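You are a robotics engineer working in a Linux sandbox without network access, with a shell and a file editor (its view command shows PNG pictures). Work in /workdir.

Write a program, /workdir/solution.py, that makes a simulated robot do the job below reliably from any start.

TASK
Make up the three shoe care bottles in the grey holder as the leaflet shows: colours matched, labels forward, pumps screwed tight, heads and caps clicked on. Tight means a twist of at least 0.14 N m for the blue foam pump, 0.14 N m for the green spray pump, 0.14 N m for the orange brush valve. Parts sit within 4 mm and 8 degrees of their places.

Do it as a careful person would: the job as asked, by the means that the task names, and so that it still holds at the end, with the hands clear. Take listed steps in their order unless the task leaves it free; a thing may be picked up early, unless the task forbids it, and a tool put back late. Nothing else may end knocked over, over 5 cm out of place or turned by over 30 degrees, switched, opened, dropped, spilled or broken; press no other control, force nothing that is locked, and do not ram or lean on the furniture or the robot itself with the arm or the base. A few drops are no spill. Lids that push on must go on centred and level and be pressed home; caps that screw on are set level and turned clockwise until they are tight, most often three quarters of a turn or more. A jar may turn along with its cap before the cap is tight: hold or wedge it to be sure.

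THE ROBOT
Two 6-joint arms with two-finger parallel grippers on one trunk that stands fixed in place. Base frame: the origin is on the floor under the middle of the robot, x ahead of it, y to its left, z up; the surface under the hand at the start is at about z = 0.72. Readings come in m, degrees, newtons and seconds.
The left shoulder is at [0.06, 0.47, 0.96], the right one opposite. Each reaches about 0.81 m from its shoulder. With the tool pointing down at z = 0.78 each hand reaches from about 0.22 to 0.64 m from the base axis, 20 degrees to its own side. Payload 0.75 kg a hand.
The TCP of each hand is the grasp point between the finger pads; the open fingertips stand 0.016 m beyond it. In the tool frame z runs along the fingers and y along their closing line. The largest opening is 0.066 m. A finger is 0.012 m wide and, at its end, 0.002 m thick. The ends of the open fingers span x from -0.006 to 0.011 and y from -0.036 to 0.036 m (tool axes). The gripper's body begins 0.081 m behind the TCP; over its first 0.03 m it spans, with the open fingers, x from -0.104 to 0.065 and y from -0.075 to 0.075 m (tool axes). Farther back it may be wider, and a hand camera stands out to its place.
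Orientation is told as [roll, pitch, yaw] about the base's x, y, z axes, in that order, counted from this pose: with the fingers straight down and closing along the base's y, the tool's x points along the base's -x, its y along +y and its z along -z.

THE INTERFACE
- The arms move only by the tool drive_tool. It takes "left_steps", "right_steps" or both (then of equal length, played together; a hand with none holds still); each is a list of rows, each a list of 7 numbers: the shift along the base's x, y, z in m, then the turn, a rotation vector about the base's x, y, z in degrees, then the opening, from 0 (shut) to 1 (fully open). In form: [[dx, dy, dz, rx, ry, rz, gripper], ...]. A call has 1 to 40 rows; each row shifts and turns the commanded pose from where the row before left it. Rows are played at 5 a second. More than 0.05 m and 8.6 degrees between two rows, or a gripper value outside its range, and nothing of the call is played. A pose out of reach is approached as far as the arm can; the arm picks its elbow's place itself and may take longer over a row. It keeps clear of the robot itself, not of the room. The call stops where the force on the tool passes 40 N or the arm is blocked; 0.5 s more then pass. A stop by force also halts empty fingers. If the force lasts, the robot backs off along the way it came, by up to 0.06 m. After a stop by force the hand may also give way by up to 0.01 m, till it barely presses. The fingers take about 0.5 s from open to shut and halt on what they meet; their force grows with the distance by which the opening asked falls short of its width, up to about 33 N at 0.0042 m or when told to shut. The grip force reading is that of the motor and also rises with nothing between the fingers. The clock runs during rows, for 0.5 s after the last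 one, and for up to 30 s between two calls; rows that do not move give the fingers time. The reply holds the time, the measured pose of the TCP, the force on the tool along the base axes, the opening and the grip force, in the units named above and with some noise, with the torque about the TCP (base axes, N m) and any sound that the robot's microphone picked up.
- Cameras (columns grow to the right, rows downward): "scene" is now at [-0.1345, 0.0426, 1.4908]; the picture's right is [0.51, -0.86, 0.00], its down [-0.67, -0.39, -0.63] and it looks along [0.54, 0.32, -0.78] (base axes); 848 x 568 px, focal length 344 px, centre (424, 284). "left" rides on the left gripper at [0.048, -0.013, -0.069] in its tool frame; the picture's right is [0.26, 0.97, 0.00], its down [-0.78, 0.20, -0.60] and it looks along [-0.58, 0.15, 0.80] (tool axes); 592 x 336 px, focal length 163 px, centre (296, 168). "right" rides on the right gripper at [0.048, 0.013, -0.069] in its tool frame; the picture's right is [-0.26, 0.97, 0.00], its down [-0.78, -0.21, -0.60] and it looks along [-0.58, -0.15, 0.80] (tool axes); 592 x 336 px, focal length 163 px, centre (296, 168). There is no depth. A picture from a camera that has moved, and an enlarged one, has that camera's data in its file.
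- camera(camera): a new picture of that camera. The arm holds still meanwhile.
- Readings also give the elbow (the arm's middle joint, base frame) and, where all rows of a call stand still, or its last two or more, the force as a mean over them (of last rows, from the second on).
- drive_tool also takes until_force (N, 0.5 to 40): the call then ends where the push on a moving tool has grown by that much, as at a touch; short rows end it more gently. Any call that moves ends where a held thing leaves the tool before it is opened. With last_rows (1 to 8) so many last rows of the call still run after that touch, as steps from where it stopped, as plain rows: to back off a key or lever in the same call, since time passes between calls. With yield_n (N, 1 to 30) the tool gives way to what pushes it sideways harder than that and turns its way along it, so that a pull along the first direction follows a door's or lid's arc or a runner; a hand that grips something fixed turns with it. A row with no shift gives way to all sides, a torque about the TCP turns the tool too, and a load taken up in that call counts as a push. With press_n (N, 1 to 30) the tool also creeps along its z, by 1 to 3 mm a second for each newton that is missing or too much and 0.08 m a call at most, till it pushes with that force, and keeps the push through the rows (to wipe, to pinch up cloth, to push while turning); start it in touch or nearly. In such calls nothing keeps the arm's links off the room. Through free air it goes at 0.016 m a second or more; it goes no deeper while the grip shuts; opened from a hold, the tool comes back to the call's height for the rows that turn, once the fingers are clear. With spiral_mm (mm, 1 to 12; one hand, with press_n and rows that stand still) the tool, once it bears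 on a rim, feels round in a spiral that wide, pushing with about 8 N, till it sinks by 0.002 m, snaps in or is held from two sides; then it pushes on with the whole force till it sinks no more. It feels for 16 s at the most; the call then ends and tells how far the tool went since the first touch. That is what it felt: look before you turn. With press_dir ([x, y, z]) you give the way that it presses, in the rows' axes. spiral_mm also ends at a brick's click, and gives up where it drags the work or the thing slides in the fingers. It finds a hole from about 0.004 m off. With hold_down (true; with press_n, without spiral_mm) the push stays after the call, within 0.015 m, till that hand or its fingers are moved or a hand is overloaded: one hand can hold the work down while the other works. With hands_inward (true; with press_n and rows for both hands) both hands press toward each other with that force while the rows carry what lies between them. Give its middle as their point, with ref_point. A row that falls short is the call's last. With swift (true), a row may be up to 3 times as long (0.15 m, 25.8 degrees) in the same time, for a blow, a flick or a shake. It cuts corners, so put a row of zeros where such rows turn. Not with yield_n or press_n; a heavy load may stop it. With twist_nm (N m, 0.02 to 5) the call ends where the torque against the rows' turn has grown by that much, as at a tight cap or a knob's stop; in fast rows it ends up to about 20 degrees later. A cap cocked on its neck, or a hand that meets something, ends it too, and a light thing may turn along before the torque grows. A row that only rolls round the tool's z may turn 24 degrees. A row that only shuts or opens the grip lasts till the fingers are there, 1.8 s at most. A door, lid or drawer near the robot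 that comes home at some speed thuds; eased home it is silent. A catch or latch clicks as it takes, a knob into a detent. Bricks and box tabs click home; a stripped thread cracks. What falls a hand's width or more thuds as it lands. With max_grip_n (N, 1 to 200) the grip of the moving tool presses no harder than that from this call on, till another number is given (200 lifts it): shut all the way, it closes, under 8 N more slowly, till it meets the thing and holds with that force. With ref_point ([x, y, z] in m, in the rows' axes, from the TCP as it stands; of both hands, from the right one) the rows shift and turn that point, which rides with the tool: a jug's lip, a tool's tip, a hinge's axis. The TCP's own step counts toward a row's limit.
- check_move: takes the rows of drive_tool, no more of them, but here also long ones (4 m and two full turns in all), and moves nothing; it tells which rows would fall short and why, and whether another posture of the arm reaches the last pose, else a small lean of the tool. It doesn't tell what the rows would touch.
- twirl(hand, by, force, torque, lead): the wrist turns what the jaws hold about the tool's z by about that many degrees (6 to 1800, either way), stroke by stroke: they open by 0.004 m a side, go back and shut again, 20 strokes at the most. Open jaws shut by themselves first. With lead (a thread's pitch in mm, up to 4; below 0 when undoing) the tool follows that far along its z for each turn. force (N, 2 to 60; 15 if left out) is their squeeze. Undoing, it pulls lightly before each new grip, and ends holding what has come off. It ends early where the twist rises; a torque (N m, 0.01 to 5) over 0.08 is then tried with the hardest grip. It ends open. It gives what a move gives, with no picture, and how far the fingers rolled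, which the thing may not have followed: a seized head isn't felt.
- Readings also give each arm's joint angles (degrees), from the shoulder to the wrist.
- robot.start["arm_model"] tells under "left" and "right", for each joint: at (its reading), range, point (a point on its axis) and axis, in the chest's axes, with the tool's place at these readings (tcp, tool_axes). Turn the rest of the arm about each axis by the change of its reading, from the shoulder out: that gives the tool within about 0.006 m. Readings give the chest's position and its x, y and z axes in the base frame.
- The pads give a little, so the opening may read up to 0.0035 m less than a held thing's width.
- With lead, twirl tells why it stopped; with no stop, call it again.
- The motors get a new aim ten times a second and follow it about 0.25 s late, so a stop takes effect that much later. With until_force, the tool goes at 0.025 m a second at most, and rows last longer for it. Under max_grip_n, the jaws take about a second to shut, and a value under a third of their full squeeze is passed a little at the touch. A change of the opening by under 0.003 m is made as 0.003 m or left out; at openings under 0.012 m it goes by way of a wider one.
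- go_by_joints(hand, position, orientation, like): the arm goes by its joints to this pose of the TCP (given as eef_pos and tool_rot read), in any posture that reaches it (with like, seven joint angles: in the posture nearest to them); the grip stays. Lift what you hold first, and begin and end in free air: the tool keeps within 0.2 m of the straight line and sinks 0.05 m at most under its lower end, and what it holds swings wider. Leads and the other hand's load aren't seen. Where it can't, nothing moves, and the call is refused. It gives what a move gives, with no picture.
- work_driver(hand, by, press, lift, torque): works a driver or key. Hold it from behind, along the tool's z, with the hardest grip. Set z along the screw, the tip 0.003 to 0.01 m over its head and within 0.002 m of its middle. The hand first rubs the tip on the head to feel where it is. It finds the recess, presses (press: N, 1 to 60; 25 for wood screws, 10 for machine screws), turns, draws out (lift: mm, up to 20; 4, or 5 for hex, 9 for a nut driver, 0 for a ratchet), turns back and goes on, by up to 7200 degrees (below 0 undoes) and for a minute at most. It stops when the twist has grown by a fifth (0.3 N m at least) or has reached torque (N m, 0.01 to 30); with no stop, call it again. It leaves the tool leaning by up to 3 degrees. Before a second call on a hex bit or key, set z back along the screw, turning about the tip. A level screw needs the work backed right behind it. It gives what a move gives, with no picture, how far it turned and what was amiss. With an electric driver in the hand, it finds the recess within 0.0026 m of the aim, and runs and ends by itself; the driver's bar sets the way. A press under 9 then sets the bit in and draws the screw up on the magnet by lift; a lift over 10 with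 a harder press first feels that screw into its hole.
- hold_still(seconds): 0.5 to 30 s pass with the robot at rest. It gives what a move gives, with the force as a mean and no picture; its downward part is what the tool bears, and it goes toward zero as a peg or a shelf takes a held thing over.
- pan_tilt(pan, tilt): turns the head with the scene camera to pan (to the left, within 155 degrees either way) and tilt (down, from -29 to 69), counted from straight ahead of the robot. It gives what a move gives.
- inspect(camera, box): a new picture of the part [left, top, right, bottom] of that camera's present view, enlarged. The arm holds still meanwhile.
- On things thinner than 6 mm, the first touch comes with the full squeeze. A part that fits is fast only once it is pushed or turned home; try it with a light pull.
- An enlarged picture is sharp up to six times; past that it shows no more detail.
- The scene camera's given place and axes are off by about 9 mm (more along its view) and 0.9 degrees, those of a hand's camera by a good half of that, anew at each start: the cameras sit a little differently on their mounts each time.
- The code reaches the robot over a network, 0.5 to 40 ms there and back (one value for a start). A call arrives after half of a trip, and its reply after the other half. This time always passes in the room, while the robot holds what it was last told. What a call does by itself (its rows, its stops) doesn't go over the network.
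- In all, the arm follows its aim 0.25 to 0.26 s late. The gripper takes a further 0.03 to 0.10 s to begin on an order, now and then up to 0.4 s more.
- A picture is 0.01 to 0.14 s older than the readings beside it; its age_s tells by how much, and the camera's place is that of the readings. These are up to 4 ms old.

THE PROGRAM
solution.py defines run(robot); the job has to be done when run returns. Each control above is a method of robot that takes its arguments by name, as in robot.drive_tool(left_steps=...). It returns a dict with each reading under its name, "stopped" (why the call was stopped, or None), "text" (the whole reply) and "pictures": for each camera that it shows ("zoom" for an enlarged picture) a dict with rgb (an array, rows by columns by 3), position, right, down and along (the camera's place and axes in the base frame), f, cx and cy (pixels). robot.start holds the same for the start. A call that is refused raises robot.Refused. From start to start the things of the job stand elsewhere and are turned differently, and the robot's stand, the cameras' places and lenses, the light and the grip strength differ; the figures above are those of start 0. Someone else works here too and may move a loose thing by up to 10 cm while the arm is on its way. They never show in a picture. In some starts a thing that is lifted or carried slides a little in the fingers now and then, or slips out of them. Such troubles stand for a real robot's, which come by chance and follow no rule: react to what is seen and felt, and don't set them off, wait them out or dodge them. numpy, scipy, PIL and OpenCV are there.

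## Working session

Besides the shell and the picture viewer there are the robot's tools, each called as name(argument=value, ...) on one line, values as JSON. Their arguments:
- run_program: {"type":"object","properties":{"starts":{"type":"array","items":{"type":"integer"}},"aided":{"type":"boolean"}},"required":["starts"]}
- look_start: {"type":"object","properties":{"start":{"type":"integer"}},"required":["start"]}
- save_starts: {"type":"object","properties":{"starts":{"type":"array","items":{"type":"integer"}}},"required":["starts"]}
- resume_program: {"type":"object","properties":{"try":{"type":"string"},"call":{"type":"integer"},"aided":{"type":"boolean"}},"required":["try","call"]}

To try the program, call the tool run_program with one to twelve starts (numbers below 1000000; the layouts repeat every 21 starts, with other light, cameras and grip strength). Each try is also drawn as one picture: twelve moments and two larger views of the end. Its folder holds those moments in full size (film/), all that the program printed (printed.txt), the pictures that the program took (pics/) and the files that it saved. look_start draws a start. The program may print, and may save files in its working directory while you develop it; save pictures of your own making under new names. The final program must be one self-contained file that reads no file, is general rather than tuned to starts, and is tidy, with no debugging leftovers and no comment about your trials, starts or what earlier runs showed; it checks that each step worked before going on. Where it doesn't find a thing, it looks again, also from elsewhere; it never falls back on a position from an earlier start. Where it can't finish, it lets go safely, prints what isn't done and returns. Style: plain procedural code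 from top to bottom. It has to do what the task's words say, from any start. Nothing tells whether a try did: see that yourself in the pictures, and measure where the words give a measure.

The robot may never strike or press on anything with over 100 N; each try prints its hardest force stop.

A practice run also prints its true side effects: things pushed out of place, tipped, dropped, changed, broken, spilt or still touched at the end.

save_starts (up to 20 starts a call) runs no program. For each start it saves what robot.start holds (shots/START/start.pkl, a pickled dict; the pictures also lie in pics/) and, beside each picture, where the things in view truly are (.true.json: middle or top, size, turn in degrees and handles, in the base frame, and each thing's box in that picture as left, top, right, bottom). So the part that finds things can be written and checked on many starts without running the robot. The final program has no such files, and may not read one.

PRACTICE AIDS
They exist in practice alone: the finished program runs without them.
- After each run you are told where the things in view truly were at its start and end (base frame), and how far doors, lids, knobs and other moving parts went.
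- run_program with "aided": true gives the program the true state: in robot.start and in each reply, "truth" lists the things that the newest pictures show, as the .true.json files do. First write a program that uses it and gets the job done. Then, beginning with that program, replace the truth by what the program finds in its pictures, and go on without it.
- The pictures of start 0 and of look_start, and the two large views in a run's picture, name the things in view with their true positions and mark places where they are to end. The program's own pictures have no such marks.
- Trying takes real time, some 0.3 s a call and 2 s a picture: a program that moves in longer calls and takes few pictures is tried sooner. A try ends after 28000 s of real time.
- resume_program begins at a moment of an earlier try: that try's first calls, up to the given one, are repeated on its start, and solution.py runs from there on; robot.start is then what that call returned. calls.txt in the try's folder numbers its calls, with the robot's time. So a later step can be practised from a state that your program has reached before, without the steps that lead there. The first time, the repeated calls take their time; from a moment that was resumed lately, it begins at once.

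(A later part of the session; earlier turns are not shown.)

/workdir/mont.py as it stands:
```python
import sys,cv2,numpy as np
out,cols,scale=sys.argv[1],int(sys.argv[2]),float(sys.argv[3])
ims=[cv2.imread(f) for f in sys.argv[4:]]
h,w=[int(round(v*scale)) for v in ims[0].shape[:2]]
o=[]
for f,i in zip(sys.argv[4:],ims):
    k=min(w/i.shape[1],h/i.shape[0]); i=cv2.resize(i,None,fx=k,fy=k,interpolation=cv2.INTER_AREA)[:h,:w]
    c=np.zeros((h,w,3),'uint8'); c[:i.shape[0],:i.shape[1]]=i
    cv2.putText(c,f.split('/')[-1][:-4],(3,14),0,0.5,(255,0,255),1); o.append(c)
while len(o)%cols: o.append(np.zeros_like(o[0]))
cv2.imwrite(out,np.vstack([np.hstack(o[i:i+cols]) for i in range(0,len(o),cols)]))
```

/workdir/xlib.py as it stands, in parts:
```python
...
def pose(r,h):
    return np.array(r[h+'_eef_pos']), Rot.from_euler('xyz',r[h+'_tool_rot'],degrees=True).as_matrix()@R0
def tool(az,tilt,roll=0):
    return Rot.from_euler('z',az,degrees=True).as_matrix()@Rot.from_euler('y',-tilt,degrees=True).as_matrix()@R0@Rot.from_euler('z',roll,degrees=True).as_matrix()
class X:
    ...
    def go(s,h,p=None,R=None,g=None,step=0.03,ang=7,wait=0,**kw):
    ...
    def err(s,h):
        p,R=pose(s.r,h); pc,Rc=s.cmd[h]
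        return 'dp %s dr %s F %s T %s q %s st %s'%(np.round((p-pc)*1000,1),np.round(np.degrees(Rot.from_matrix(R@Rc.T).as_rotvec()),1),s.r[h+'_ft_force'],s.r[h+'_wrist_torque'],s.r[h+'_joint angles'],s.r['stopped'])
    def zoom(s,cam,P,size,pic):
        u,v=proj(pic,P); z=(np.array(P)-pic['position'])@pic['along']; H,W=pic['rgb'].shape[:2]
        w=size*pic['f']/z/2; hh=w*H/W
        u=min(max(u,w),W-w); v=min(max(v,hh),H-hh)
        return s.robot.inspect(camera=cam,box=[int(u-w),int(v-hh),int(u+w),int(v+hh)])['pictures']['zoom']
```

View /workdir/v/a.png

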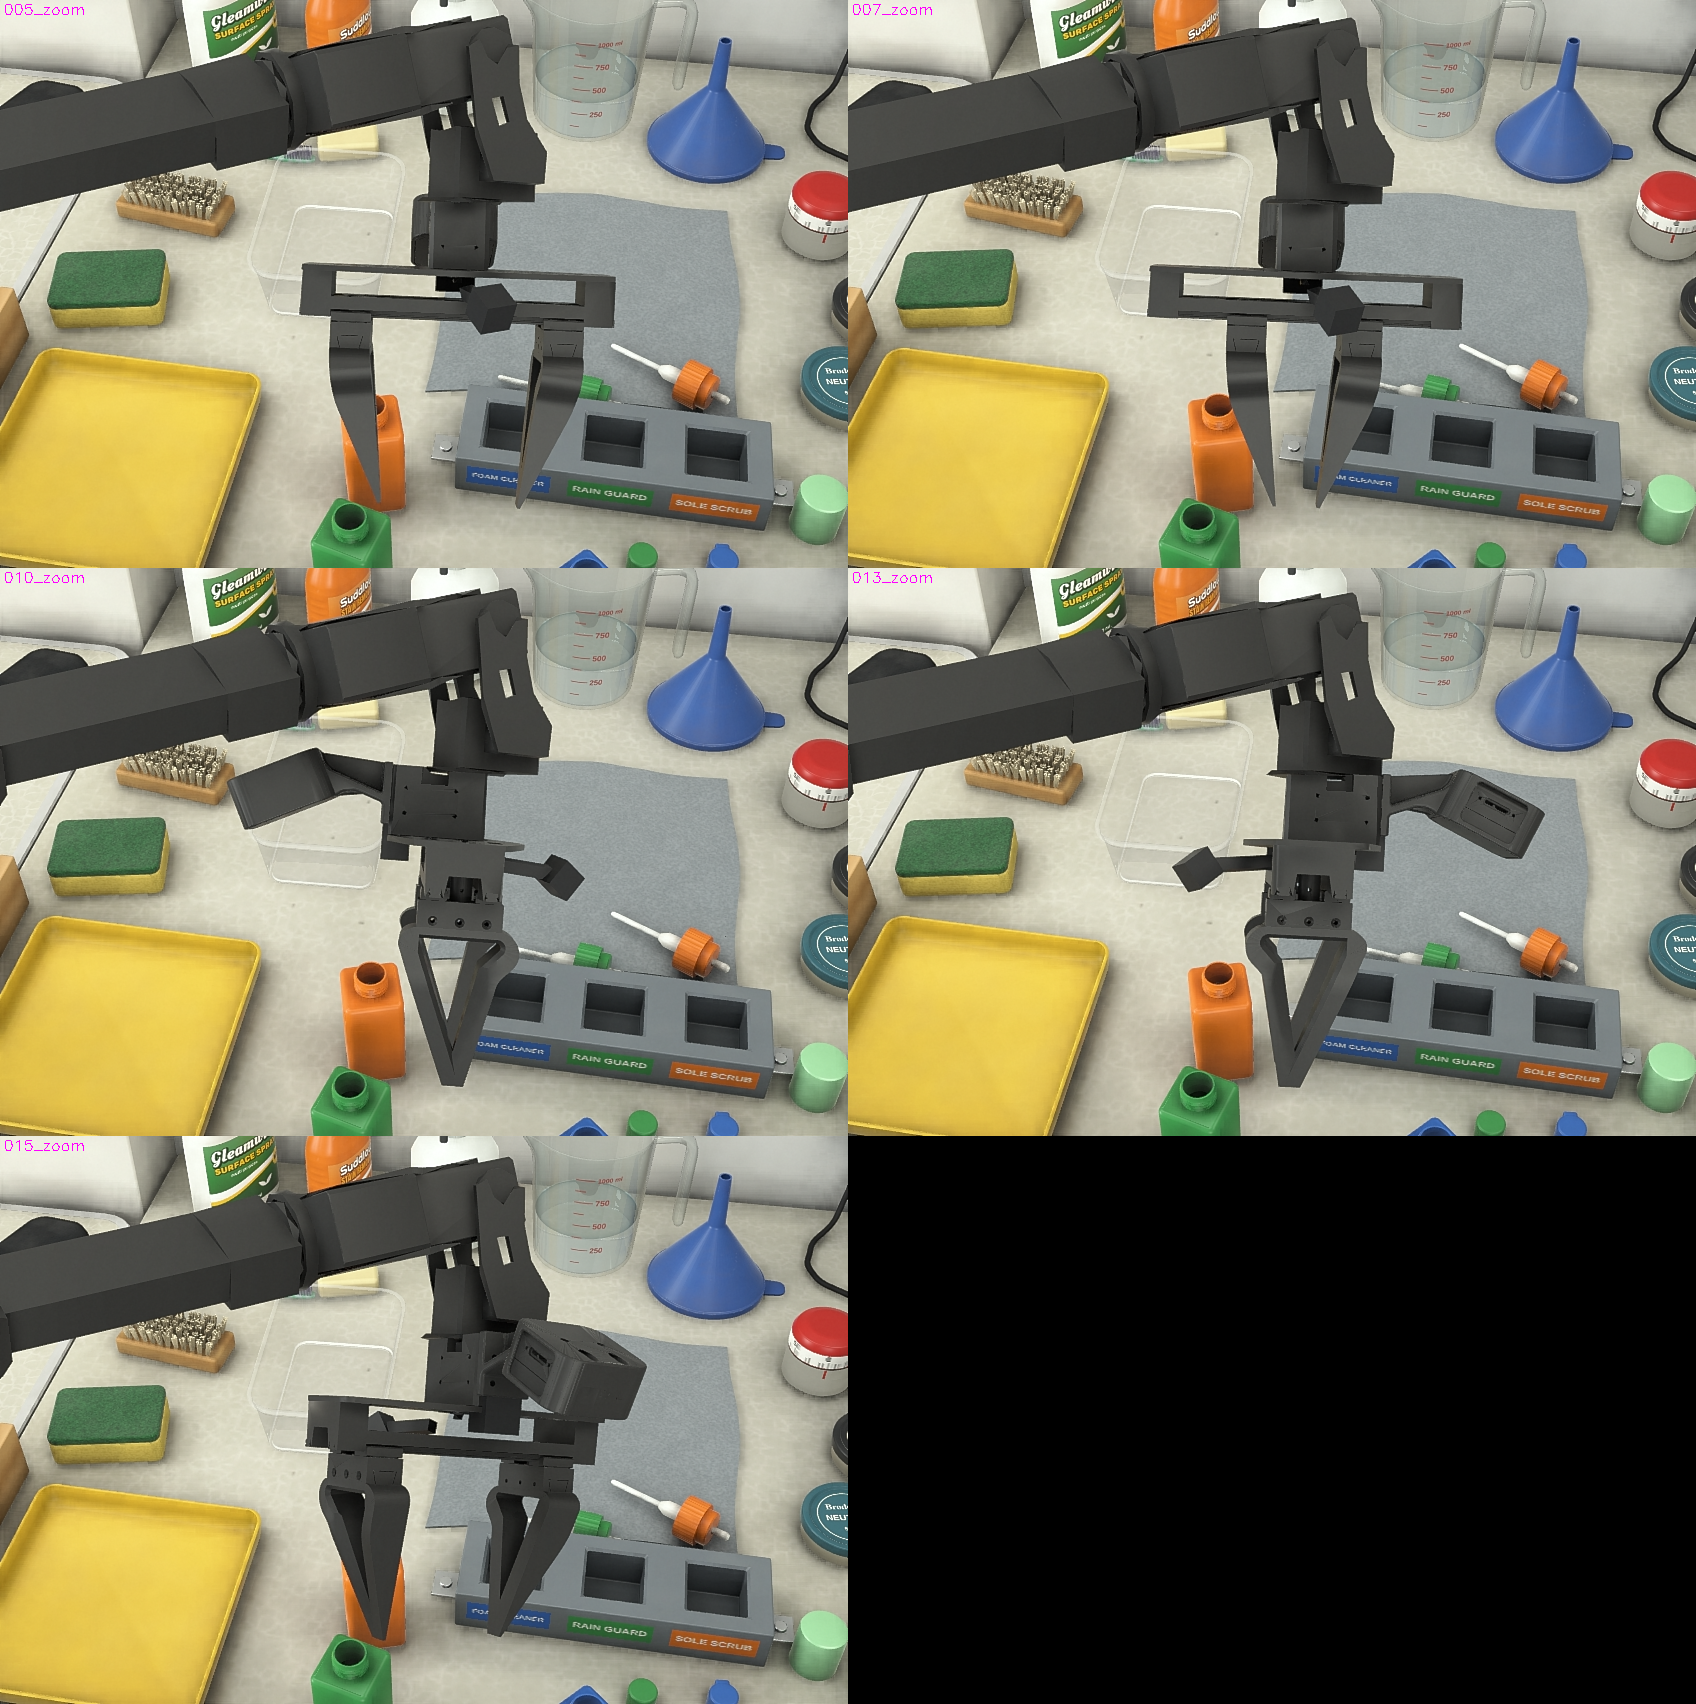

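View /workdir/v/b.png

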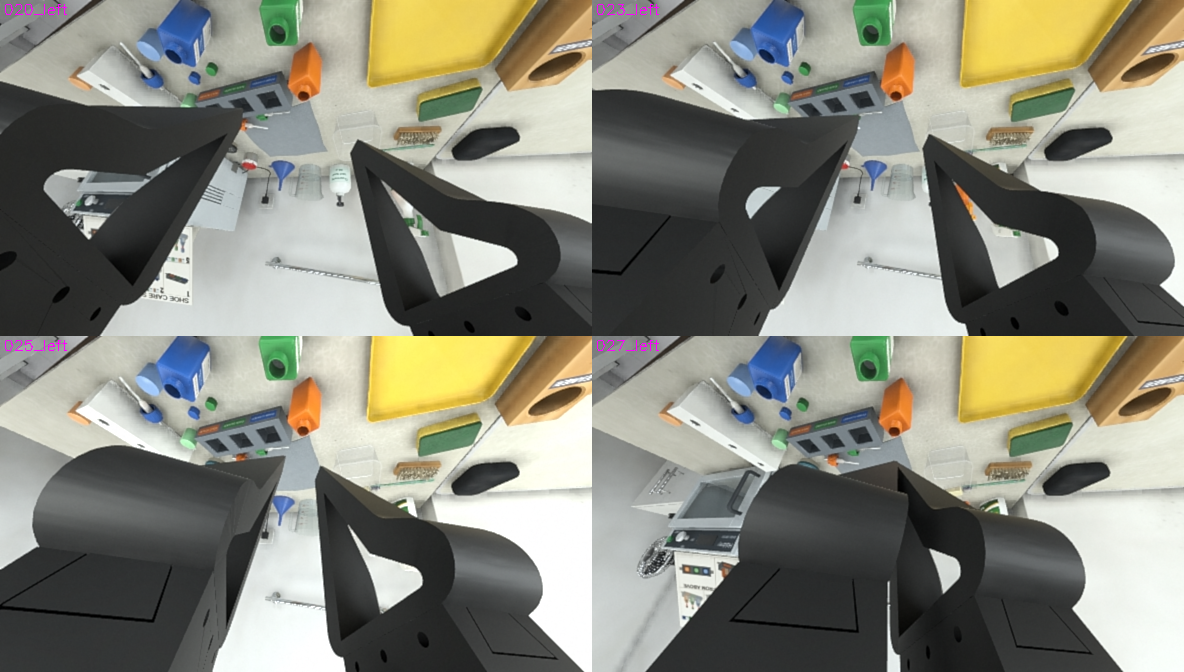

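```bash
cd /workdir
cat >> xlib.py <<'E'
SH={'left':np.array([0.06,0.47,0.96]),'right':np.array([0.06,-0.47,0.96])}
SG={'left':-1,'right':1}
L1,L2,L3,BEND=np.hypot(.3,.06),0.3,0.2,np.arctan2(.06,.3)
TT=np.array([[0,0,1.],[0,1,0],[-1,0,0]])
def rx(a): c,s=np.cos(a),np.sin(a); return np.array([[1,0,0],[0,c,-s],[0,s,c]])
def ry(a): c,s=np.cos(a),np.sin(a); return np.array([[c,0,s],[0,1,0],[-s,0,c]])
def rz(a): c,s=np.cos(a),np.sin(a); return np.array([[c,-s,0],[s,c,0],[0,0,1]])
def fk(h,q):
    A=rz(q[0]); e=SH[h]+A@ry(q[1]+BEND)@[0,0,L1]; F=A@ry(q[1]+q[2]-np.pi/2); w=e+F[:,0]*L2
    R=F@rx(q[3])@ry(q[4])@rx(q[5])@TT
    return w+R[:,2]*L3,R
def ik(h,p,R):
    w=p-R[:,2]*L3-SH[h]; d=np.linalg.norm(w)
    if d>L1+L2-1e-4: return None
    q0=np.arctan2(w[1],w[0]); b=np.arccos((d*d-L1*L1-L2*L2)/(2*L1*L2))
    a=np.arctan2(np.hypot(w[0],w[1]),w[2])-np.arctan2(L2*np.sin(b),L1+L2*np.cos(b))
    q1=a-BEND; q2=b+BEND
    M=(rz(q0)@ry(q1+q2-np.pi/2)).T@R@TT.T
    return np.array([q0,q1,q2,np.arctan2(M[1,0],-M[2,0]),np.arccos(M[0,0]),np.arctan2(M[0,1],M[0,2])])
def joints(r,h):
    q=np.radians(np.delete(r[h+'_joint angles'],2)); q[[0,3,5]]*=SG[h]; return q
E
python3 - <<'E'
import sys; sys.path.insert(0,'/workdir')
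from xlib import *
for s in range(4):
    d=pickle.load(open(f'/workdir/shots/{s}/start.pkl','rb'))
    for h in SH:
        p,R=pose(d,h); q=joints(d,h); p2,R2=fk(h,q)
        print(np.round((p-p2)*1000,1),np.round(np.degrees(Rot.from_matrix(R@R2.T).as_rotvec()),2),np.round(np.degrees(ik(h,p,R)-q),2))
        c=d['pictures'][h]; print('   ',np.round(R.T@(c['position']-p),4),np.round(R.T@c['along'],3),np.round(R.T@c['right'],3))
E
cat > solution.py <<'E'
import os,sys,time
sys.path.insert(0,'/workdir')
from xlib import *
def run(robot):
    x=X(robot); t=time.time(); log=[]; rng=np.random.default_rng(5)
    T={a['name']:a for a in robot.start['truth']}
    c=np.array(T['neutral polish lid']['centre'])+[-0.1,0.17,0]
    for h,s in (('left',1),('right',-1)): x.go(h,[0.25,0.42*s,1.08],tool(0,0))
    robot.pan_tilt(pan=np.degrees(np.arctan2(c[1],c[0]+.1)),tilt=52)
    r=robot.camera(camera='scene'); pic=r['pictures']['scene']
    log.append(('scene',r,pic))
    for dx,dy in ((0.02,0),(0.02,0.2),(0.02,-0.2),(-0.11,0),(-0.11,0.2),(-0.11,-0.2)):
        log.append(('scene',r,x.zoom('scene',c+[dx,dy,0.01],0.3,pic)))
    for h,s in (('left',1),('right',-1)):
        n=0;tries=0
        while n<22 and tries<20000:
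            tries+=1
            az=-s*rng.uniform(-20,80); tilt=rng.uniform(0,65); roll=rng.uniform(-40,40) if n%4 else rng.uniform(-140,140)*(tilt<30)
            R=tool(az,tilt,roll); look=R@np.array([-0.3,0,0.95])
            p=c-look*rng.uniform(0.12,0.25)+rng.normal(0,0.03,3)
            q=ik(h,p,R)
            if q is None or not 0.9<p[2]<1.0 or q[2]<0.45 or not 0.4<q[4]<2 or abs(q[3])>1.6 or abs(q[5])>2.6 or p[1]<c[1]-0.13: continue
            x.go(h,p,R,1,step=0.04,ang=8,wait=1)
            r=robot.camera(camera=h); log.append((h,r,r['pictures'][h])); n+=1
            if n%7==0:
                for k in (1,-1):
                    x.go(h,*fk(h,q+k*np.radians([2,-2,4,5,5,5]))); x.go(h,p,R,wait=1)
                    r=robot.camera(camera=h); log.append((h,r,r['pictures'][h]))
            print(h,n,x.err(h))
        x.go(h,x.cmd[h][0]+[-0.03,0,0.08]); x.go(h,[0.25,0.42*s,1.08],tool(0,0))
    pickle.dump((robot.start,log),open('log.pkl','wb'))
    print(time.time()-t)
E
```

```text
[ 0.  -0.2  0.3] [-0.08 -0.09  0.1 ] [ 0.02 -0.06 -0.01 -0.07 -0.03 -0.08]
    [ 0.0476 -0.0119 -0.0699] [-0.578  0.152  0.802] [0.255 0.967 0.   ]
[-0.5 -0.1  0.5] [-0.07  0.03  0.  ] [ 0.04 -0.01 -0.07  0.    0.16  0.04]
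    [ 0.048   0.013  -0.0692] [-0.578 -0.152  0.802] [-0.256  0.967 -0.   ]
[-0.1  0.5  1.1] [-0.11 -0.06  0.09] [ 0.04 -0.18  0.06 -0.02 -0.   -0.05]
    [ 0.0472 -0.0126 -0.0696] [-0.577  0.152  0.802] [0.256 0.967 0.001]
[ 0.2 -0.4  0.5] [ 0.04 -0.09 -0.09] [-0.05 -0.1   0.04 -0.02 -0.03  0.04]
    [ 0.0478  0.0129 -0.0694] [-0.577 -0.153  0.802] [-0.256  0.967  0.   ]
[-0.1 -0.1  0.8] [-0.07 -0.07  0.  ] [-0.01 -0.07 -0.06 -0.03  0.03 -0.02]
    [ 0.0481 -0.0121 -0.0697] [-0.577  0.153  0.802] [0.256 0.967 0.   ]
[-0.4 -0.   1.1] [ 0.1  -0.13  0.02] [ 0.07 -0.2   0.12 -0.07 -0.07  0.06]
    [ 0.0479  0.0129 -0.0692] [-0.576 -0.154  0.803] [-0.257  0.966  0.001]
[-0.1  0.5  0.4] [ 0.06 -0.02 -0.01] [ 0.   -0.08  0.07  0.05  0.05  0.01]
    [ 0.0473 -0.0131 -0.0697] [-0.575  0.154  0.803] [ 0.258  0.966 -0.001]
[-0.7 -0.6 -0.3] [-0.05  0.07 -0.11] [-0.01 -0.11  0.19  0.    0.    0.09]
    [ 0.047   0.0127 -0.0695] [-0.576 -0.152  0.803] [-0.254  0.967  0.001]
```

run_program(starts=[1,3,9,22], aided=true)

```text
start 1: the program ran to its end; ended at 139 s after 138 calls; force stops 0; side effects: none; picture: runs/005_start1/film.png
truly, at the start (base frame, m): blue bottle middle [0.312, -0.006, 0.771], turned 137.0 degrees; green bottle middle [0.328, 0.149, 0.771], turned 166.0 degrees; orange bottle middle [0.421, 0.154, 0.771], turned 18.0 degrees; blue foam pump middle [0.343, -0.189, 0.737], turned 162.0 degrees; blue foam head middle [0.393, -0.103, 0.729], turned 95.0 degrees; pale blue cap middle [0.315, -0.11, 0.74], turned -72.0 degrees; green spray pump middle [0.526, 0.023, 0.737], turned 167.0 degrees; green spray button middle [0.387, -0.047, 0.729], turned 37.0 degrees; pale green cap middle [0.444, -0.17, 0.74], turned 66.0 degrees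; orange brush valve middle [0.558, -0.06, 0.74], turned -24.0 degrees; orange brush head middle [0.447, -0.329, 0.731], turned -60.0 degrees; pale orange cap middle [0.319, -0.369, 0.74], turned 140.0 degrees; neutral polish lid middle [0.57, -0.2, 0.74], turned -80.0 degrees; neutral polish tin middle [0.57, -0.2, 0.731], turned -80.0 degrees; yellow tray middle [0.405, 0.355, 0.731], turned -90.0 degrees; dryer door middle [0.53, -0.517, 0.844], turned to 0.0 degrees (shut 0.0, open 110.0)
truly, at the end (base frame, m): blue bottle middle [0.312, -0.006, 0.771], turned 137.0 degrees; green bottle middle [0.328, 0.149, 0.771], turned 166.0 degrees; orange bottle middle [0.421, 0.154, 0.771], turned 18.0 degrees; blue foam pump middle [0.343, -0.189, 0.737], turned 162.0 degrees; blue foam head middle [0.393, -0.103, 0.729], turned 95.0 degrees; pale blue cap middle [0.315, -0.11, 0.74], turned -72.0 degrees; green spray pump middle [0.526, 0.023, 0.737], turned 167.0 degrees; green spray button middle [0.387, -0.047, 0.729], turned 37.0 degrees; pale green cap middle [0.444, -0.17, 0.74], turned 66.0 degrees; orange brush valve middle [0.558, -0.06, 0.74], turned -24.0 degrees; orange brush head middle [0.447, -0.329, 0.731], turned -60.0 degrees; pale orange cap middle [0.319, -0.369, 0.74], turned 140.0 degrees; dryer dial middle [0.526, -0.6, 0.988], turned to 0.0 degrees (shut 0.0, open 180.0); dryer door middle [0.53, -0.517, 0.844], turned to 0.0 degrees (shut 0.0, open 110.0); yellow tray middle [0.405, 0.355, 0.731], turned -90.0 degrees
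truly, parts that move: dryer door turns from 0 (shut) to 110 (open) degrees: 0 at the start, 0 to 0 on the way, 0 at the end; dryer dial turns from 0 (shut) to 180 (open) degrees: 0 at the start, 0 to 0 on the way, 0 at the end; dryer start key slides from 0 (shut) to 4 (open) mm: -0 at the start, -0 to -0 on the way, -0 at the end
 13.8, 0.0, 106.6, -34.7, 47.5, 76.9] st None
right 6 dp [-4.7 -3.5  0.3] dr [-0.7 -0.4  0.8] F [-1.3, -2.6, 0.7] T [0.02, -0.01, 0.05] q [70.7, 17.1, 0.0, 101.9, -35.5, 50.6, 100.6] st None
right 7 dp [  3.3  -0.  -14.5] dr [-1.4 -0.2  0.2] F [2.8, 3.6, -0.3] T [-0.02, -0.03, 0.03] q [59.0, 33.8, 0.0, 58.2, -8.0, 81.7, 76.6] st None
right 8 dp [-3.2 -1.  -2.3] dr [-0.   0.5  0.1] F [-2.1, -3.3, -1.2] T [0.05, 0.0, 0.0] q [53.5, 37.2, 0.0, 57.9, -8.1, 81.7, 30.9] st None
right 9 dp [ 0.7 -2.9 -4.3] dr [-1.1 -0.4  0.1] F [-2.4, -5.8, -0.3] T [0.02, 0.05, 0.07] q [63.0, 50.8, 0.0, 38.6, -17.5, 86.3, 103.9] st None
right 10 dp [-1.4  0.2 -4.9] dr [-0.1  1.1  0.3] F [1.3, 2.2, -0.6] T [0.0, 0.04, -0.03] q [48.0, 6.7, 0.0, 107.0, 4.6, 39.3, 3.5] st None
right 11 dp [-7.5 -0.8 -2.7] dr [-0.1  2.2  0. ] F [-2.5, -1.5, -1.6] T [0.05, 0.03, -0.01] q [38.1, 31.7, 0.0, 66.7, 6.2, 69.4, -58.4] st None
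right 12 dp [-1.8 -5.  -1.7] dr [-0.6 -0.5  0.4] F [-0.3, -3.3, -0.2] T [0.05, -0.01, 0.05] q [74.0, 25.5, 0.0, 83.7, -20.4, 60.9, 91.6] st None
right 13 dp [-2.7 -4.1 -3.9] dr [-0.   0.2 -0.6] F [-1.7, -2.4, -0.6] T [-0.01, -0.05, -0.07] q [49.6, 30.0, 0.0, 71.6, 4.1, 71.4, 31.5] st None
right 14 dp [ 1.7 -3.2 -8.5] dr [-1.  -0.1  0.1] F [2.4, 2.3, -0.1] T [-0.01, 0.0, 0.02] q [57.8, 17.8, 0.0, 101.5, -23.4, 33.4, 79.0] st None
right 15 dp [-2.5  2.9 -4.9] dr [0.1 1.2 0.4] F [1.0, 1.5, -2.0] T [0.0, -0.03, -0.02] q [48.0, 10.7, 0.0, 109.7, 3.2, 34.1, -0.9] st None
right 16 dp [-2.8 -4.  -4.5] dr [-0.5 -0.1  0.6] F [-1.5, -4.1, -0.9] T [-0.01, 0.04, 0.02] q [69.7, 38.5, 0.0, 61.7, -20.6, 79.4, 73.2] st None
right 17 dp [-5.  -1.1 -3.4] dr [-0.5  1.8 -0. ] F [-3.0, -2.9, -0.4] T [0.06, -0.03, -0.05] q [51.0, 37.9, 0.0, 59.3, -6.9, 81.1, -45.6] st None
right 18 dp [ 0.7 -2.6 -5.4] dr [-0.6  0.5  0.3] F [2.2, 2.2, -0.5] T [-0.04, 0.0, 0.02] q [57.0, 16.3, 0.0, 97.2, -22.5, 57.1, 51.0] st None
right 19 dp [-5.8 -3.3 -2.9] dr [0.1 0.2 0. ] F [-2.1, -3.2, -0.1] T [0.03, -0.03, -0.03] q [56.0, 33.3, 0.0, 72.1, -2.8, 73.2, 38.2] st None
right 20 dp [-4.8 -1.4 -3. ] dr [ 0.2  1.7 -0.1] F [-4.4, -2.7, -0.7] T [-0.01, 0.02, -0.01] q [40.0, 44.2, 0.0, 51.6, 1.4, 79.8, -29.4] st None
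right 21 dp [  0.5  -3.6 -10.3] dr [-1.2 -0.4  0.6] F [1.2, 3.4, -1.0] T [-0.01, -0.04, 0.03] q [74.0, 27.9, 0.0, 87.2, -36.1, 62.5, 91.8] st None
right 22 dp [-3.2 -0.9 -0.9] dr [0.  2.  0.1] F [-1.5, -1.0, 0.0] T [0.02, -0.04, 0.01] q [38.3, 19.4, 0.0, 83.6, 8.3, 65.9, -50.7] st None
258.5329067707062

start 3: the program ran to its end; ended at 139 s after 138 calls; force stops 0; side effects: none; picture: runs/005_start3/film.png
truly, at the start (base frame, m): blue bottle middle [0.329, 0.093, 0.771], turned -70.0 degrees; green bottle middle [0.489, 0.201, 0.771], turned -158.0 degrees; orange bottle middle [0.392, 0.176, 0.771], turned -50.0 degrees; blue foam pump middle [0.371, -0.154, 0.737], turned 84.0 degrees; blue foam head middle [0.338, -0.049, 0.729], turned 111.0 degrees; pale blue cap middle [0.459, 0.084, 0.74], turned 28.0 degrees; green spray pump middle [0.431, -0.09, 0.737], turned -30.0 degrees; green spray button middle [0.329, -0.313, 0.729], turned -88.0 degrees; pale green cap middle [0.442, -0.153, 0.74], turned -62.0 degrees; orange brush valve middle [0.535, -0.162, 0.737], turned 161.0 degrees; orange brush head middle [0.39, 0.07, 0.731], turned 157.0 degrees; pale orange cap middle [0.392, -0.009, 0.74], turned 8.0 degrees; neutral polish lid middle [0.62, -0.2, 0.74], turned -80.0 degrees; yellow tray middle [0.455, 0.355, 0.731], turned -90.0 degrees; neutral polish tin middle [0.62, -0.2, 0.731], turned -80.0 degrees; dryer door middle [0.58, -0.517, 0.844], turned to 0.0 degrees (shut 0.0, open 110.0)
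truly, at the end (base frame, m): blue bottle middle [0.329, 0.093, 0.771], turned -70.0 degrees; green bottle middle [0.489, 0.201, 0.771], turned -158.0 degrees; orange bottle middle [0.392, 0.176, 0.771], turned -50.0 degrees; blue foam pump middle [0.371, -0.154, 0.737], turned 84.0 degrees; blue foam head middle [0.338, -0.049, 0.729], turned 111.0 degrees; pale blue cap middle [0.459, 0.084, 0.74], turned 28.0 degrees; green spray pump middle [0.431, -0.09, 0.737], turned -30.0 degrees; green spray button middle [0.329, -0.313, 0.729], turned -88.0 degrees; pale green cap middle [0.442, -0.153, 0.74], turned -62.0 degrees; orange brush valve middle [0.535, -0.162, 0.737], turned 161.0 degrees; orange brush head middle [0.39, 0.07, 0.731], turned 157.0 degrees; pale orange cap middle [0.392, -0.009, 0.74], turned 8.0 degrees; dryer dial middle [0.576, -0.6, 0.988], turned to 0.0 degrees (shut 0.0, open 180.0); yellow tray middle [0.455, 0.355, 0.731], turned -90.0 degrees; dryer door middle [0.58, -0.517, 0.844], turned to 0.0 degrees (shut 0.0, open 110.0); dryer start key middle [0.582, -0.688, 0.996], slid to -0.0 (shut 0.0, open 0.004)
truly, parts that move: dryer door turns from 0 (shut) to 110 (open) degrees: 0 at the start, 0 to 0 on the way, 0 at the end; dryer dial turns from 0 (shut) to 180 (open) degrees: 0 at the start, 0 to 0 on the way, 0 at the end; dryer start key slides from 0 (shut) to 4 (open) mm: -0 at the start, -0 to -0 on the way, -0 at the end
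0.0, 64.2, -18.6, 58.8, 133.0] st None
right 6 dp [ -2.9   2.2 -10.8] dr [-0.9  0.3 -0.4] F [1.0, 2.9, -1.1] T [-0.01, 0.03, -0.07] q [53.1, 23.1, 0.0, 93.5, -18.2, 34.8, 70.8] st None
right 7 dp [ 1.4 -2.3 -8.5] dr [-0.2  1.   0.1] F [2.5, 2.3, -1.0] T [-0.01, -0.05, 0.07] q [42.1, 16.6, 0.0, 101.6, 6.5, 36.7, -8.5] st None
right 8 dp [-0.4 -3.4 -5.2] dr [-0.7  0.1  0.4] F [-1.7, -4.0, -0.1] T [0.02, 0.03, 0.08] q [64.5, 44.3, 0.0, 51.2, -20.1, 82.3, 66.8] st None
right 9 dp [-3.  -0.5 -2.8] dr [-0.3  1.8 -0.2] F [-4.1, -4.1, -2.1] T [-0.01, -0.04, -0.01] q [46.9, 48.4, 0.0, 40.1, -6.7, 89.4, -50.5] st None
right 10 dp [ 1.5 -1.9 -9.2] dr [-0.8  1.   0. ] F [2.0, 2.6, -0.9] T [-0.06, 0.03, 0.01] q [51.5, 22.2, 0.0, 88.8, -20.6, 58.1, 44.2] st None
right 11 dp [-2.6 -2.3 -3.8] dr [-0.3  0.1 -0.3] F [-2.3, -2.7, -1.3] T [0.0, -0.05, -0.02] q [51.5, 40.8, 0.0, 58.8, -2.9, 78.9, 33.7] st None
right 12 dp [-3.   0.1 -2.4] dr [-0.1  0.8 -0.5] F [-3.0, -4.1, -0.7] T [-0.01, -0.06, -0.03] q [46.2, 41.9, 0.0, 50.7, -0.3, 86.9, -2.6] st None
right 13 dp [ 0.5 -1.   1.4] dr [-0.1 -0.5  0.2] F [0.5, 1.8, 0.6] T [-0.03, 0.02, 0.01] q [68.3, 29.9, 0.0, 81.3, -35.0, 61.8, 85.4] st None
right 14 dp [  1.9  -0.8 -10.4] dr [-0.6  2.   0.1] F [3.7, 2.0, 0.4] T [-0.01, -0.05, 0.05] q [34.6, 29.0, 0.0, 70.0, 8.3, 70.9, -53.8] st None
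right 15 dp [-1.2 -4.1 -3.6] dr [-0.1  0.8 -0.1] F [-2.8, -2.8, -0.1] T [0.0, -0.01, 0.03] q [48.2, 33.9, 0.0, 68.6, -1.9, 64.1, 20.2] st None
right 16 dp [  1.1   1.  -11. ] dr [-0.5  0.9  0.1] F [4.3, 2.4, 0.5] T [-0.01, -0.04, 0.04] q [40.0, 26.8, 0.0, 71.8, 1.1, 66.8, 21.1] st None
right 17 dp [ 1.3 -0.2 -8.4] dr [-1.6  0.2 -0.2] F [2.1, 2.9, -0.6] T [-0.01, -0.01, 0.03] q [50.8, 19.4, 0.0, 86.9, -1.7, 56.9, 79.6] st None
right 18 dp [ 0.7 -3.6 -1.7] dr [-0.4  0.3 -0.8] F [-3.5, -3.5, -1.0] T [0.08, -0.02, -0.05] q [52.1, 30.8, 0.0, 58.4, -5.3, 84.2, 45.1] st None
right 19 dp [-2.4  0.2 -9.4] dr [-0.9  0.7  0. ] F [1.6, 2.7, -0.4] T [-0.03, 0.05, -0.02] q [50.8, 20.9, 0.0, 95.1, -8.8, 34.1, 43.9] st None
right 20 dp [ 0.9 -3.7 -3.9] dr [-0.5 -0.1 -0.1] F [-3.2, -4.8, -0.9] T [0.0, -0.05, 0.06] q [53.3, 44.4, 0.0, 38.6, -4.4, 89.6, 61.9] st None
right 21 dp [ -0.5  -3.8 -10.9] dr [-0.2  1.5  0.1] F [3.4, 2.4, -0.4] T [0.0, -0.05, 0.05] q [37.6, 28.8, 0.0, 83.7, 10.0, 49.6, -24.3] st None
right 22 dp [ 0.7 -0.9 -6.4] dr [-0.3  0.7  0.4] F [2.1, 2.2, -0.2] T [-0.03, 0.0, 0.02] q [43.3, 7.1, 0.0, 106.7, 12.2, 35.0, 3.3] st None
251.4027659893036

start 9: the program ran to its end; ended at 143 s after 138 calls; force stops 0; side effects: none; picture: runs/005_start9/film.png
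truly, at the start (base frame, m): blue bottle middle [0.366, 0.198, 0.771], turned 150.0 degrees; green bottle middle [0.482, 0.202, 0.771], turned -14.0 degrees; orange bottle middle [0.295, 0.154, 0.771], turned 22.0 degrees; blue foam pump middle [0.325, -0.129, 0.736], turned 101.0 degrees; blue foam head middle [0.493, -0.191, 0.729], turned -123.0 degrees; pale blue cap middle [0.394, 0.11, 0.74], turned 44.0 degrees; green spray pump middle [0.395, -0.314, 0.737], turned -35.0 degrees; green spray button middle [0.414, -0.175, 0.729], turned -32.0 degrees; pale green cap middle [0.338, -0.335, 0.74], turned 18.0 degrees; orange brush valve middle [0.343, -0.197, 0.736], turned -56.0 degrees; orange brush head middle [0.425, 0.176, 0.731], turned -179.0 degrees; pale orange cap middle [0.337, -0.05, 0.74], turned -109.0 degrees; neutral polish lid middle [0.57, -0.2, 0.74], turned -80.0 degrees; dryer door middle [0.53, -0.517, 0.844], turned to 0.0 degrees (shut 0.0, open 110.0); neutral polish tin middle [0.57, -0.2, 0.731], turned -80.0 degrees; black polish lid middle [0.66, -0.23, 0.74], turned -110.0 degrees
truly, at the end (base frame, m): blue bottle middle [0.366, 0.198, 0.771], turned 150.0 degrees; green bottle middle [0.482, 0.202, 0.771], turned -14.0 degrees; orange bottle middle [0.295, 0.154, 0.771], turned 22.0 degrees; blue foam pump middle [0.325, -0.129, 0.736], turned 101.0 degrees; blue foam head middle [0.493, -0.191, 0.729], turned -123.0 degrees; pale blue cap middle [0.394, 0.11, 0.74], turned 44.0 degrees; green spray pump middle [0.395, -0.314, 0.737], turned -35.0 degrees; green spray button middle [0.414, -0.175, 0.729], turned -32.0 degrees; pale green cap middle [0.338, -0.335, 0.74], turned 18.0 degrees; orange brush valve middle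 [0.343, -0.197, 0.736], turned -56.0 degrees; orange brush head middle [0.425, 0.176, 0.731], turned -179.0 degrees; pale orange cap middle [0.337, -0.05, 0.74], turned -109.0 degrees; dryer dial middle [0.526, -0.6, 0.988], turned to 0.0 degrees (shut 0.0, open 180.0); dryer door middle [0.53, -0.517, 0.844], turned to 0.0 degrees (shut 0.0, open 110.0); yellow tray middle [0.405, 0.355, 0.731], turned -90.0 degrees
truly, parts that move: dryer door turns from 0 (shut) to 110 (open) degrees: 0 at the start, 0 to 0 on the way, 0 at the end; dryer dial turns from 0 (shut) to 180 (open) degrees: 0 at the start, 0 to 0 on the way, 0 at the end; dryer start key slides from 0 (shut) to 4 (open) mm: -0 at the start, -0 to -0 on the way, -0 at the end
0.0, 106.8, -34.9, 47.4, 77.3] st None
right 6 dp [-2.7 -3.  -2.3] dr [-1.  -0.4  0.7] F [-0.4, -2.4, -0.2] T [-0.05, 0.01, 0.02] q [70.5, 17.6, 0.0, 101.5, -35.5, 50.7, 100.6] st None
right 7 dp [  2.6   1.5 -13.3] dr [-1.5  0.1 -0. ] F [3.7, 3.7, 0.8] T [-0.02, -0.04, 0.03] q [59.1, 34.1, 0.0, 57.4, -7.8, 82.3, 76.7] st None
right 8 dp [-3.3 -0.2 -3.2] dr [-0.1  0.5 -0.1] F [-2.1, -2.0, 0.1] T [-0.01, 0.05, -0.04] q [53.6, 37.4, 0.0, 57.6, -8.2, 81.8, 31.3] st None
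right 9 dp [-1.5 -2.  -5.6] dr [-1.4 -0.3  0.5] F [-3.2, -5.3, -1.4] T [0.05, 0.02, 0.05] q [63.3, 51.1, 0.0, 38.4, -17.5, 86.7, 103.8] st None
right 10 dp [-0.5  1.7 -6. ] dr [-0.   0.8  0. ] F [1.9, 2.3, 0.5] T [-0.03, 0.04, 0.01] q [48.1, 7.0, 0.0, 106.8, 4.4, 38.9, 3.8] st None
right 11 dp [-2.9 -1.4 -5.1] dr [0.1 2.1 0. ] F [-4.0, -2.6, -0.5] T [0.04, -0.04, -0.03] q [37.7, 32.4, 0.0, 65.9, 6.4, 69.4, -58.8] st None
right 12 dp [ 1.2 -3.8 -4.1] dr [-0.8 -0.5  0.2] F [-1.1, -0.6, 0.6] T [-0.04, 0.01, 0.02] q [73.7, 26.1, 0.0, 83.1, -20.4, 60.9, 91.5] st None
right 13 dp [-1.1 -4.8 -0.6] dr [-0.4  0.4 -0.5] F [-3.4, -2.6, -1.5] T [-0.04, -0.01, 0.01] q [49.5, 30.3, 0.0, 70.5, 3.9, 72.7, 31.4] st None
right 14 dp [  2.4  -2.5 -10.6] dr [-1.  -0.1  0.1] F [1.8, 3.1, -1.2] T [0.02, -0.06, 0.0] q [57.8, 18.2, 0.0, 101.4, -23.6, 33.2, 79.3] st None
right 15 dp [-2.3  2.  -6.5] dr [0.  1.  0.2] F [2.0, 2.4, 0.2] T [0.0, -0.05, -0.06] q [48.1, 10.7, 0.0, 110.0, 2.8, 33.7, -0.4] st None
right 16 dp [-1.9 -2.  -4.9] dr [-0.7 -0.2  0.5] F [-1.1, -4.2, -1.4] T [-0.02, -0.03, 0.06] q [69.7, 39.3, 0.0, 60.4, -20.7, 80.0, 73.1] st None
right 17 dp [-2.4 -3.  -4.6] dr [-0.6  1.9 -0.3] F [-3.1, -2.7, -0.4] T [-0.02, -0.01, -0.03] q [50.6, 38.1, 0.0, 59.2, -6.9, 81.2, -45.7] st None
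right 18 dp [ 1.5 -0.4 -7. ] dr [-0.6  0.4  0.1] F [1.6, 2.8, -0.4] T [-0.07, 0.02, 0.0] q [57.1, 16.9, 0.0, 96.7, -22.6, 57.2, 51.4] st None
right 19 dp [-3.5 -1.1 -0.3] dr [-0.1 -0.1 -0. ] F [-1.5, -3.5, -1.0] T [-0.01, -0.03, 0.01] q [56.0, 33.8, 0.0, 70.6, -3.1, 74.1, 38.2] st None
right 20 dp [-2.1 -2.7 -5.5] dr [-0.   1.5 -0.2] F [-4.3, -3.3, -1.0] T [0.0, -0.03, -0.04] q [39.9, 44.5, 0.0, 51.4, 1.1, 79.7, -29.4] st None
right 21 dp [  2.8   1.6 -11.5] dr [-1.3 -0.3  0.4] F [0.8, 3.0, -0.7] T [-0.02, -0.02, 0.03] q [73.9, 29.0, 0.0, 85.5, -35.8, 63.0, 91.3] st None
right 22 dp [-2.1 -1.5 -1.5] dr [0.2 1.6 0.1] F [-2.8, -1.4, -0.4] T [0.01, -0.06, -0.06] q [38.3, 19.3, 0.0, 83.9, 8.2, 65.4, -50.9] st None
263.1016089916229

start 22: the program ran to its end; ended at 140 s after 138 calls; force stops 0; side effects: none; picture: runs/005_start22/film.png
truly, at the start (base frame, m): blue bottle middle [0.312, -0.006, 0.771], turned 137.0 degrees; green bottle middle [0.328, 0.149, 0.771], turned 166.0 degrees; orange bottle middle [0.421, 0.154, 0.771], turned 18.0 degrees; blue foam pump middle [0.343, -0.189, 0.737], turned 162.0 degrees; blue foam head middle [0.393, -0.103, 0.729], turned 95.0 degrees; pale blue cap middle [0.315, -0.11, 0.74], turned -72.0 degrees; green spray pump middle [0.526, 0.023, 0.737], turned 167.0 degrees; green spray button middle [0.387, -0.047, 0.729], turned 37.0 degrees; pale green cap middle [0.444, -0.17, 0.74], turned 66.0 degrees; orange brush valve middle [0.558, -0.06, 0.74], turned -24.0 degrees; orange brush head middle [0.447, -0.329, 0.731], turned -60.0 degrees; pale orange cap middle [0.319, -0.369, 0.74], turned 140.0 degrees; yellow tray middle [0.405, 0.355, 0.731], turned -90.0 degrees; neutral polish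 lid middle [0.57, -0.2, 0.74], turned -80.0 degrees; neutral polish tin middle [0.57, -0.2, 0.731], turned -80.0 degrees; dryer door middle [0.53, -0.517, 0.844], turned to 0.0 degrees (shut 0.0, open 110.0)
truly, at the end (base frame, m): blue bottle middle [0.312, -0.006, 0.771], turned 137.0 degrees; green bottle middle [0.328, 0.149, 0.771], turned 166.0 degrees; orange bottle middle [0.421, 0.154, 0.771], turned 18.0 degrees; blue foam pump middle [0.343, -0.189, 0.737], turned 162.0 degrees; blue foam head middle [0.393, -0.103, 0.729], turned 95.0 degrees; pale blue cap middle [0.315, -0.11, 0.74], turned -72.0 degrees; green spray pump middle [0.526, 0.023, 0.737], turned 167.0 degrees; green spray button middle [0.387, -0.047, 0.729], turned 37.0 degrees; pale green cap middle [0.444, -0.17, 0.74], turned 66.0 degrees; orange brush valve middle [0.558, -0.06, 0.74], turned -24.0 degrees; orange brush head middle [0.447, -0.329, 0.731], turned -60.0 degrees; pale orange cap middle [0.319, -0.369, 0.74], turned 140.0 degrees; dryer dial middle [0.526, -0.6, 0.988], turned to 0.0 degrees (shut 0.0, open 180.0); dryer door middle [0.53, -0.517, 0.844], turned to 0.0 degrees (shut 0.0, open 110.0); yellow tray middle [0.405, 0.355, 0.731], turned -90.0 degrees
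truly, parts that move: dryer door turns from 0 (shut) to 110 (open) degrees: 0 at the start, 0 to 0 on the way, 0 at the end; dryer dial turns from 0 (shut) to 180 (open) degrees: 0 at the start, 0 to 0 on the way, 0 at the end
] q [71.0, 13.7, 0.0, 107.7, -35.1, 46.7, 77.2] st None
right 6 dp [-4.1 -3.7 -1.5] dr [-0.7 -0.4  0.8] F [-1.1, -2.2, 0.1] T [0.02, 0.04, 0.02] q [70.6, 17.2, 0.0, 102.0, -35.6, 50.3, 101.0] st None
right 7 dp [  1.8  -0.4 -13.3] dr [-1.6  0.2  0.2] F [2.1, 1.6, -0.5] T [0.05, 0.0, 0.05] q [59.1, 33.7, 0.0, 58.0, -7.8, 82.2, 76.6] st None
right 8 dp [-3.6  0.1 -2.4] dr [0.3 0.4 0.1] F [-1.1, 0.5, -0.4] T [0.0, 0.01, -0.05] q [53.5, 37.0, 0.0, 58.1, -8.0, 81.3, 31.0] st None
right 9 dp [ 0.1 -3.9 -5. ] dr [-1.1 -0.1  0.2] F [-2.2, -5.4, 0.1] T [0.07, 0.03, 0.02] q [62.9, 50.5, 0.0, 39.3, -17.3, 86.1, 103.9] st None
right 10 dp [-1.8  0.5 -6.3] dr [-0.   1.2  0.1] F [1.5, 1.9, 0.2] T [-0.01, 0.05, -0.03] q [48.0, 6.8, 0.0, 107.0, 4.8, 39.1, 3.5] st None
right 11 dp [-5.8  0.1 -4.5] dr [-0.   2.3  0.2] F [-2.9, -1.3, -0.5] T [0.03, 0.01, -0.04] q [38.0, 32.2, 0.0, 66.1, 6.3, 69.5, -58.6] st None
right 12 dp [-1.1 -4.8 -3.1] dr [-0.8 -0.4  0.3] F [-0.4, -3.4, 0.2] T [0.02, 0.01, 0.02] q [73.9, 25.6, 0.0, 83.7, -20.3, 60.8, 91.6] st None
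right 13 dp [-3.2 -3.6 -4. ] dr [-0.1  0.2 -0.5] F [-1.6, -2.5, -0.6] T [-0.03, 0.0, -0.04] q [49.7, 30.1, 0.0, 71.5, 4.0, 71.6, 31.6] st None
right 14 dp [ 1.4 -2.5 -9.3] dr [-1.  -0.   0.2] F [2.4, 1.8, -1.2] T [0.02, -0.06, 0.01] q [57.9, 18.0, 0.0, 101.5, -23.4, 33.3, 79.1] st None
right 15 dp [-2.7  0.5 -5.9] dr [0.2 1.2 0.3] F [1.6, 1.6, -1.1] T [0.02, -0.02, -0.02] q [47.8, 10.4, 0.0, 110.4, 3.4, 33.7, -1.1] st None
right 16 dp [-0.5 -4.6 -3.1] dr [-0.7 -0.1  0.4] F [-1.8, -3.7, -0.3] T [0.03, 0.0, 0.04] q [69.5, 38.7, 0.0, 61.0, -20.6, 79.9, 72.9] st None
right 17 dp [-4.1 -2.3 -3.6] dr [-0.3  1.7 -0.1] F [-2.3, -2.6, -0.7] T [0.01, -0.04, -0.02] q [50.8, 37.8, 0.0, 59.5, -6.9, 81.0, -45.6] st None
right 18 dp [ 1.  -3.3 -7.1] dr [-0.5  0.8  0.2] F [2.2, 3.1, -1.0] T [-0.02, 0.01, 0.01] q [56.8, 16.5, 0.0, 97.3, -22.2, 56.9, 50.9] st None
right 19 dp [-5.3 -2.7 -2.6] dr [-0.1  0.1  0.2] F [-2.5, -1.8, -0.4] T [0.04, -0.04, 0.03] q [56.1, 33.4, 0.0, 71.8, -3.0, 73.3, 38.1] st None
right 20 dp [-3.8 -2.5 -5.2] dr [ 0.3  1.6 -0.3] F [-3.4, -3.8, -1.4] T [0.0, -0.02, 0.02] q [39.9, 44.2, 0.0, 51.9, 1.3, 79.4, -29.4] st None
right 21 dp [ 1.2 -1.3 -9.9] dr [-1.5 -0.4  0.5] F [1.3, 3.4, -0.8] T [-0.03, -0.03, 0.06] q [74.0, 28.5, 0.0, 86.2, -36.0, 63.1, 91.5] st None
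right 22 dp [-3.3 -1.5 -2.6] dr [0.1 1.9 0.1] F [-1.7, -0.7, -0.6] T [0.01, -0.02, -0.01] q [38.2, 19.3, 0.0, 84.0, 8.4, 65.6, -50.8] st None
257.5043520927429
```

```bash
cd /workdir
python3 - <<'E'
import cv2,numpy as np
a=cv2.imread('runs/003_start1/pics/011_zoom.png'); b=cv2.imread('runs/003_start1/pics/012_zoom.png'); c=cv2.imread('runs/003_start1/pics/013_zoom.png')
d=cv2.imread('runs/003_start1/pics/007_zoom.png'); e=cv2.imread('runs/003_start1/pics/006_zoom.png')
def cr(i,x,y,w,h,k): return cv2.resize(i[y:y+h,x:x+w],None,fx=k,fy=k,interpolation=cv2.INTER_CUBIC)
top=np.hstack([cr(a,340,60,260,130,4),cr(b,275,110,130,130,4)])
mid=np.hstack([cr(a,430,400,260,130,4),cr(c,715,150,130,130,4)])
cv2.imwrite('v/a.png',np.vstack([top,mid]))
E
python3 mont.py v/b.png 2 1 runs/003_start1/pics/00[5678]_zoom.png
```

```text
(no output)
```

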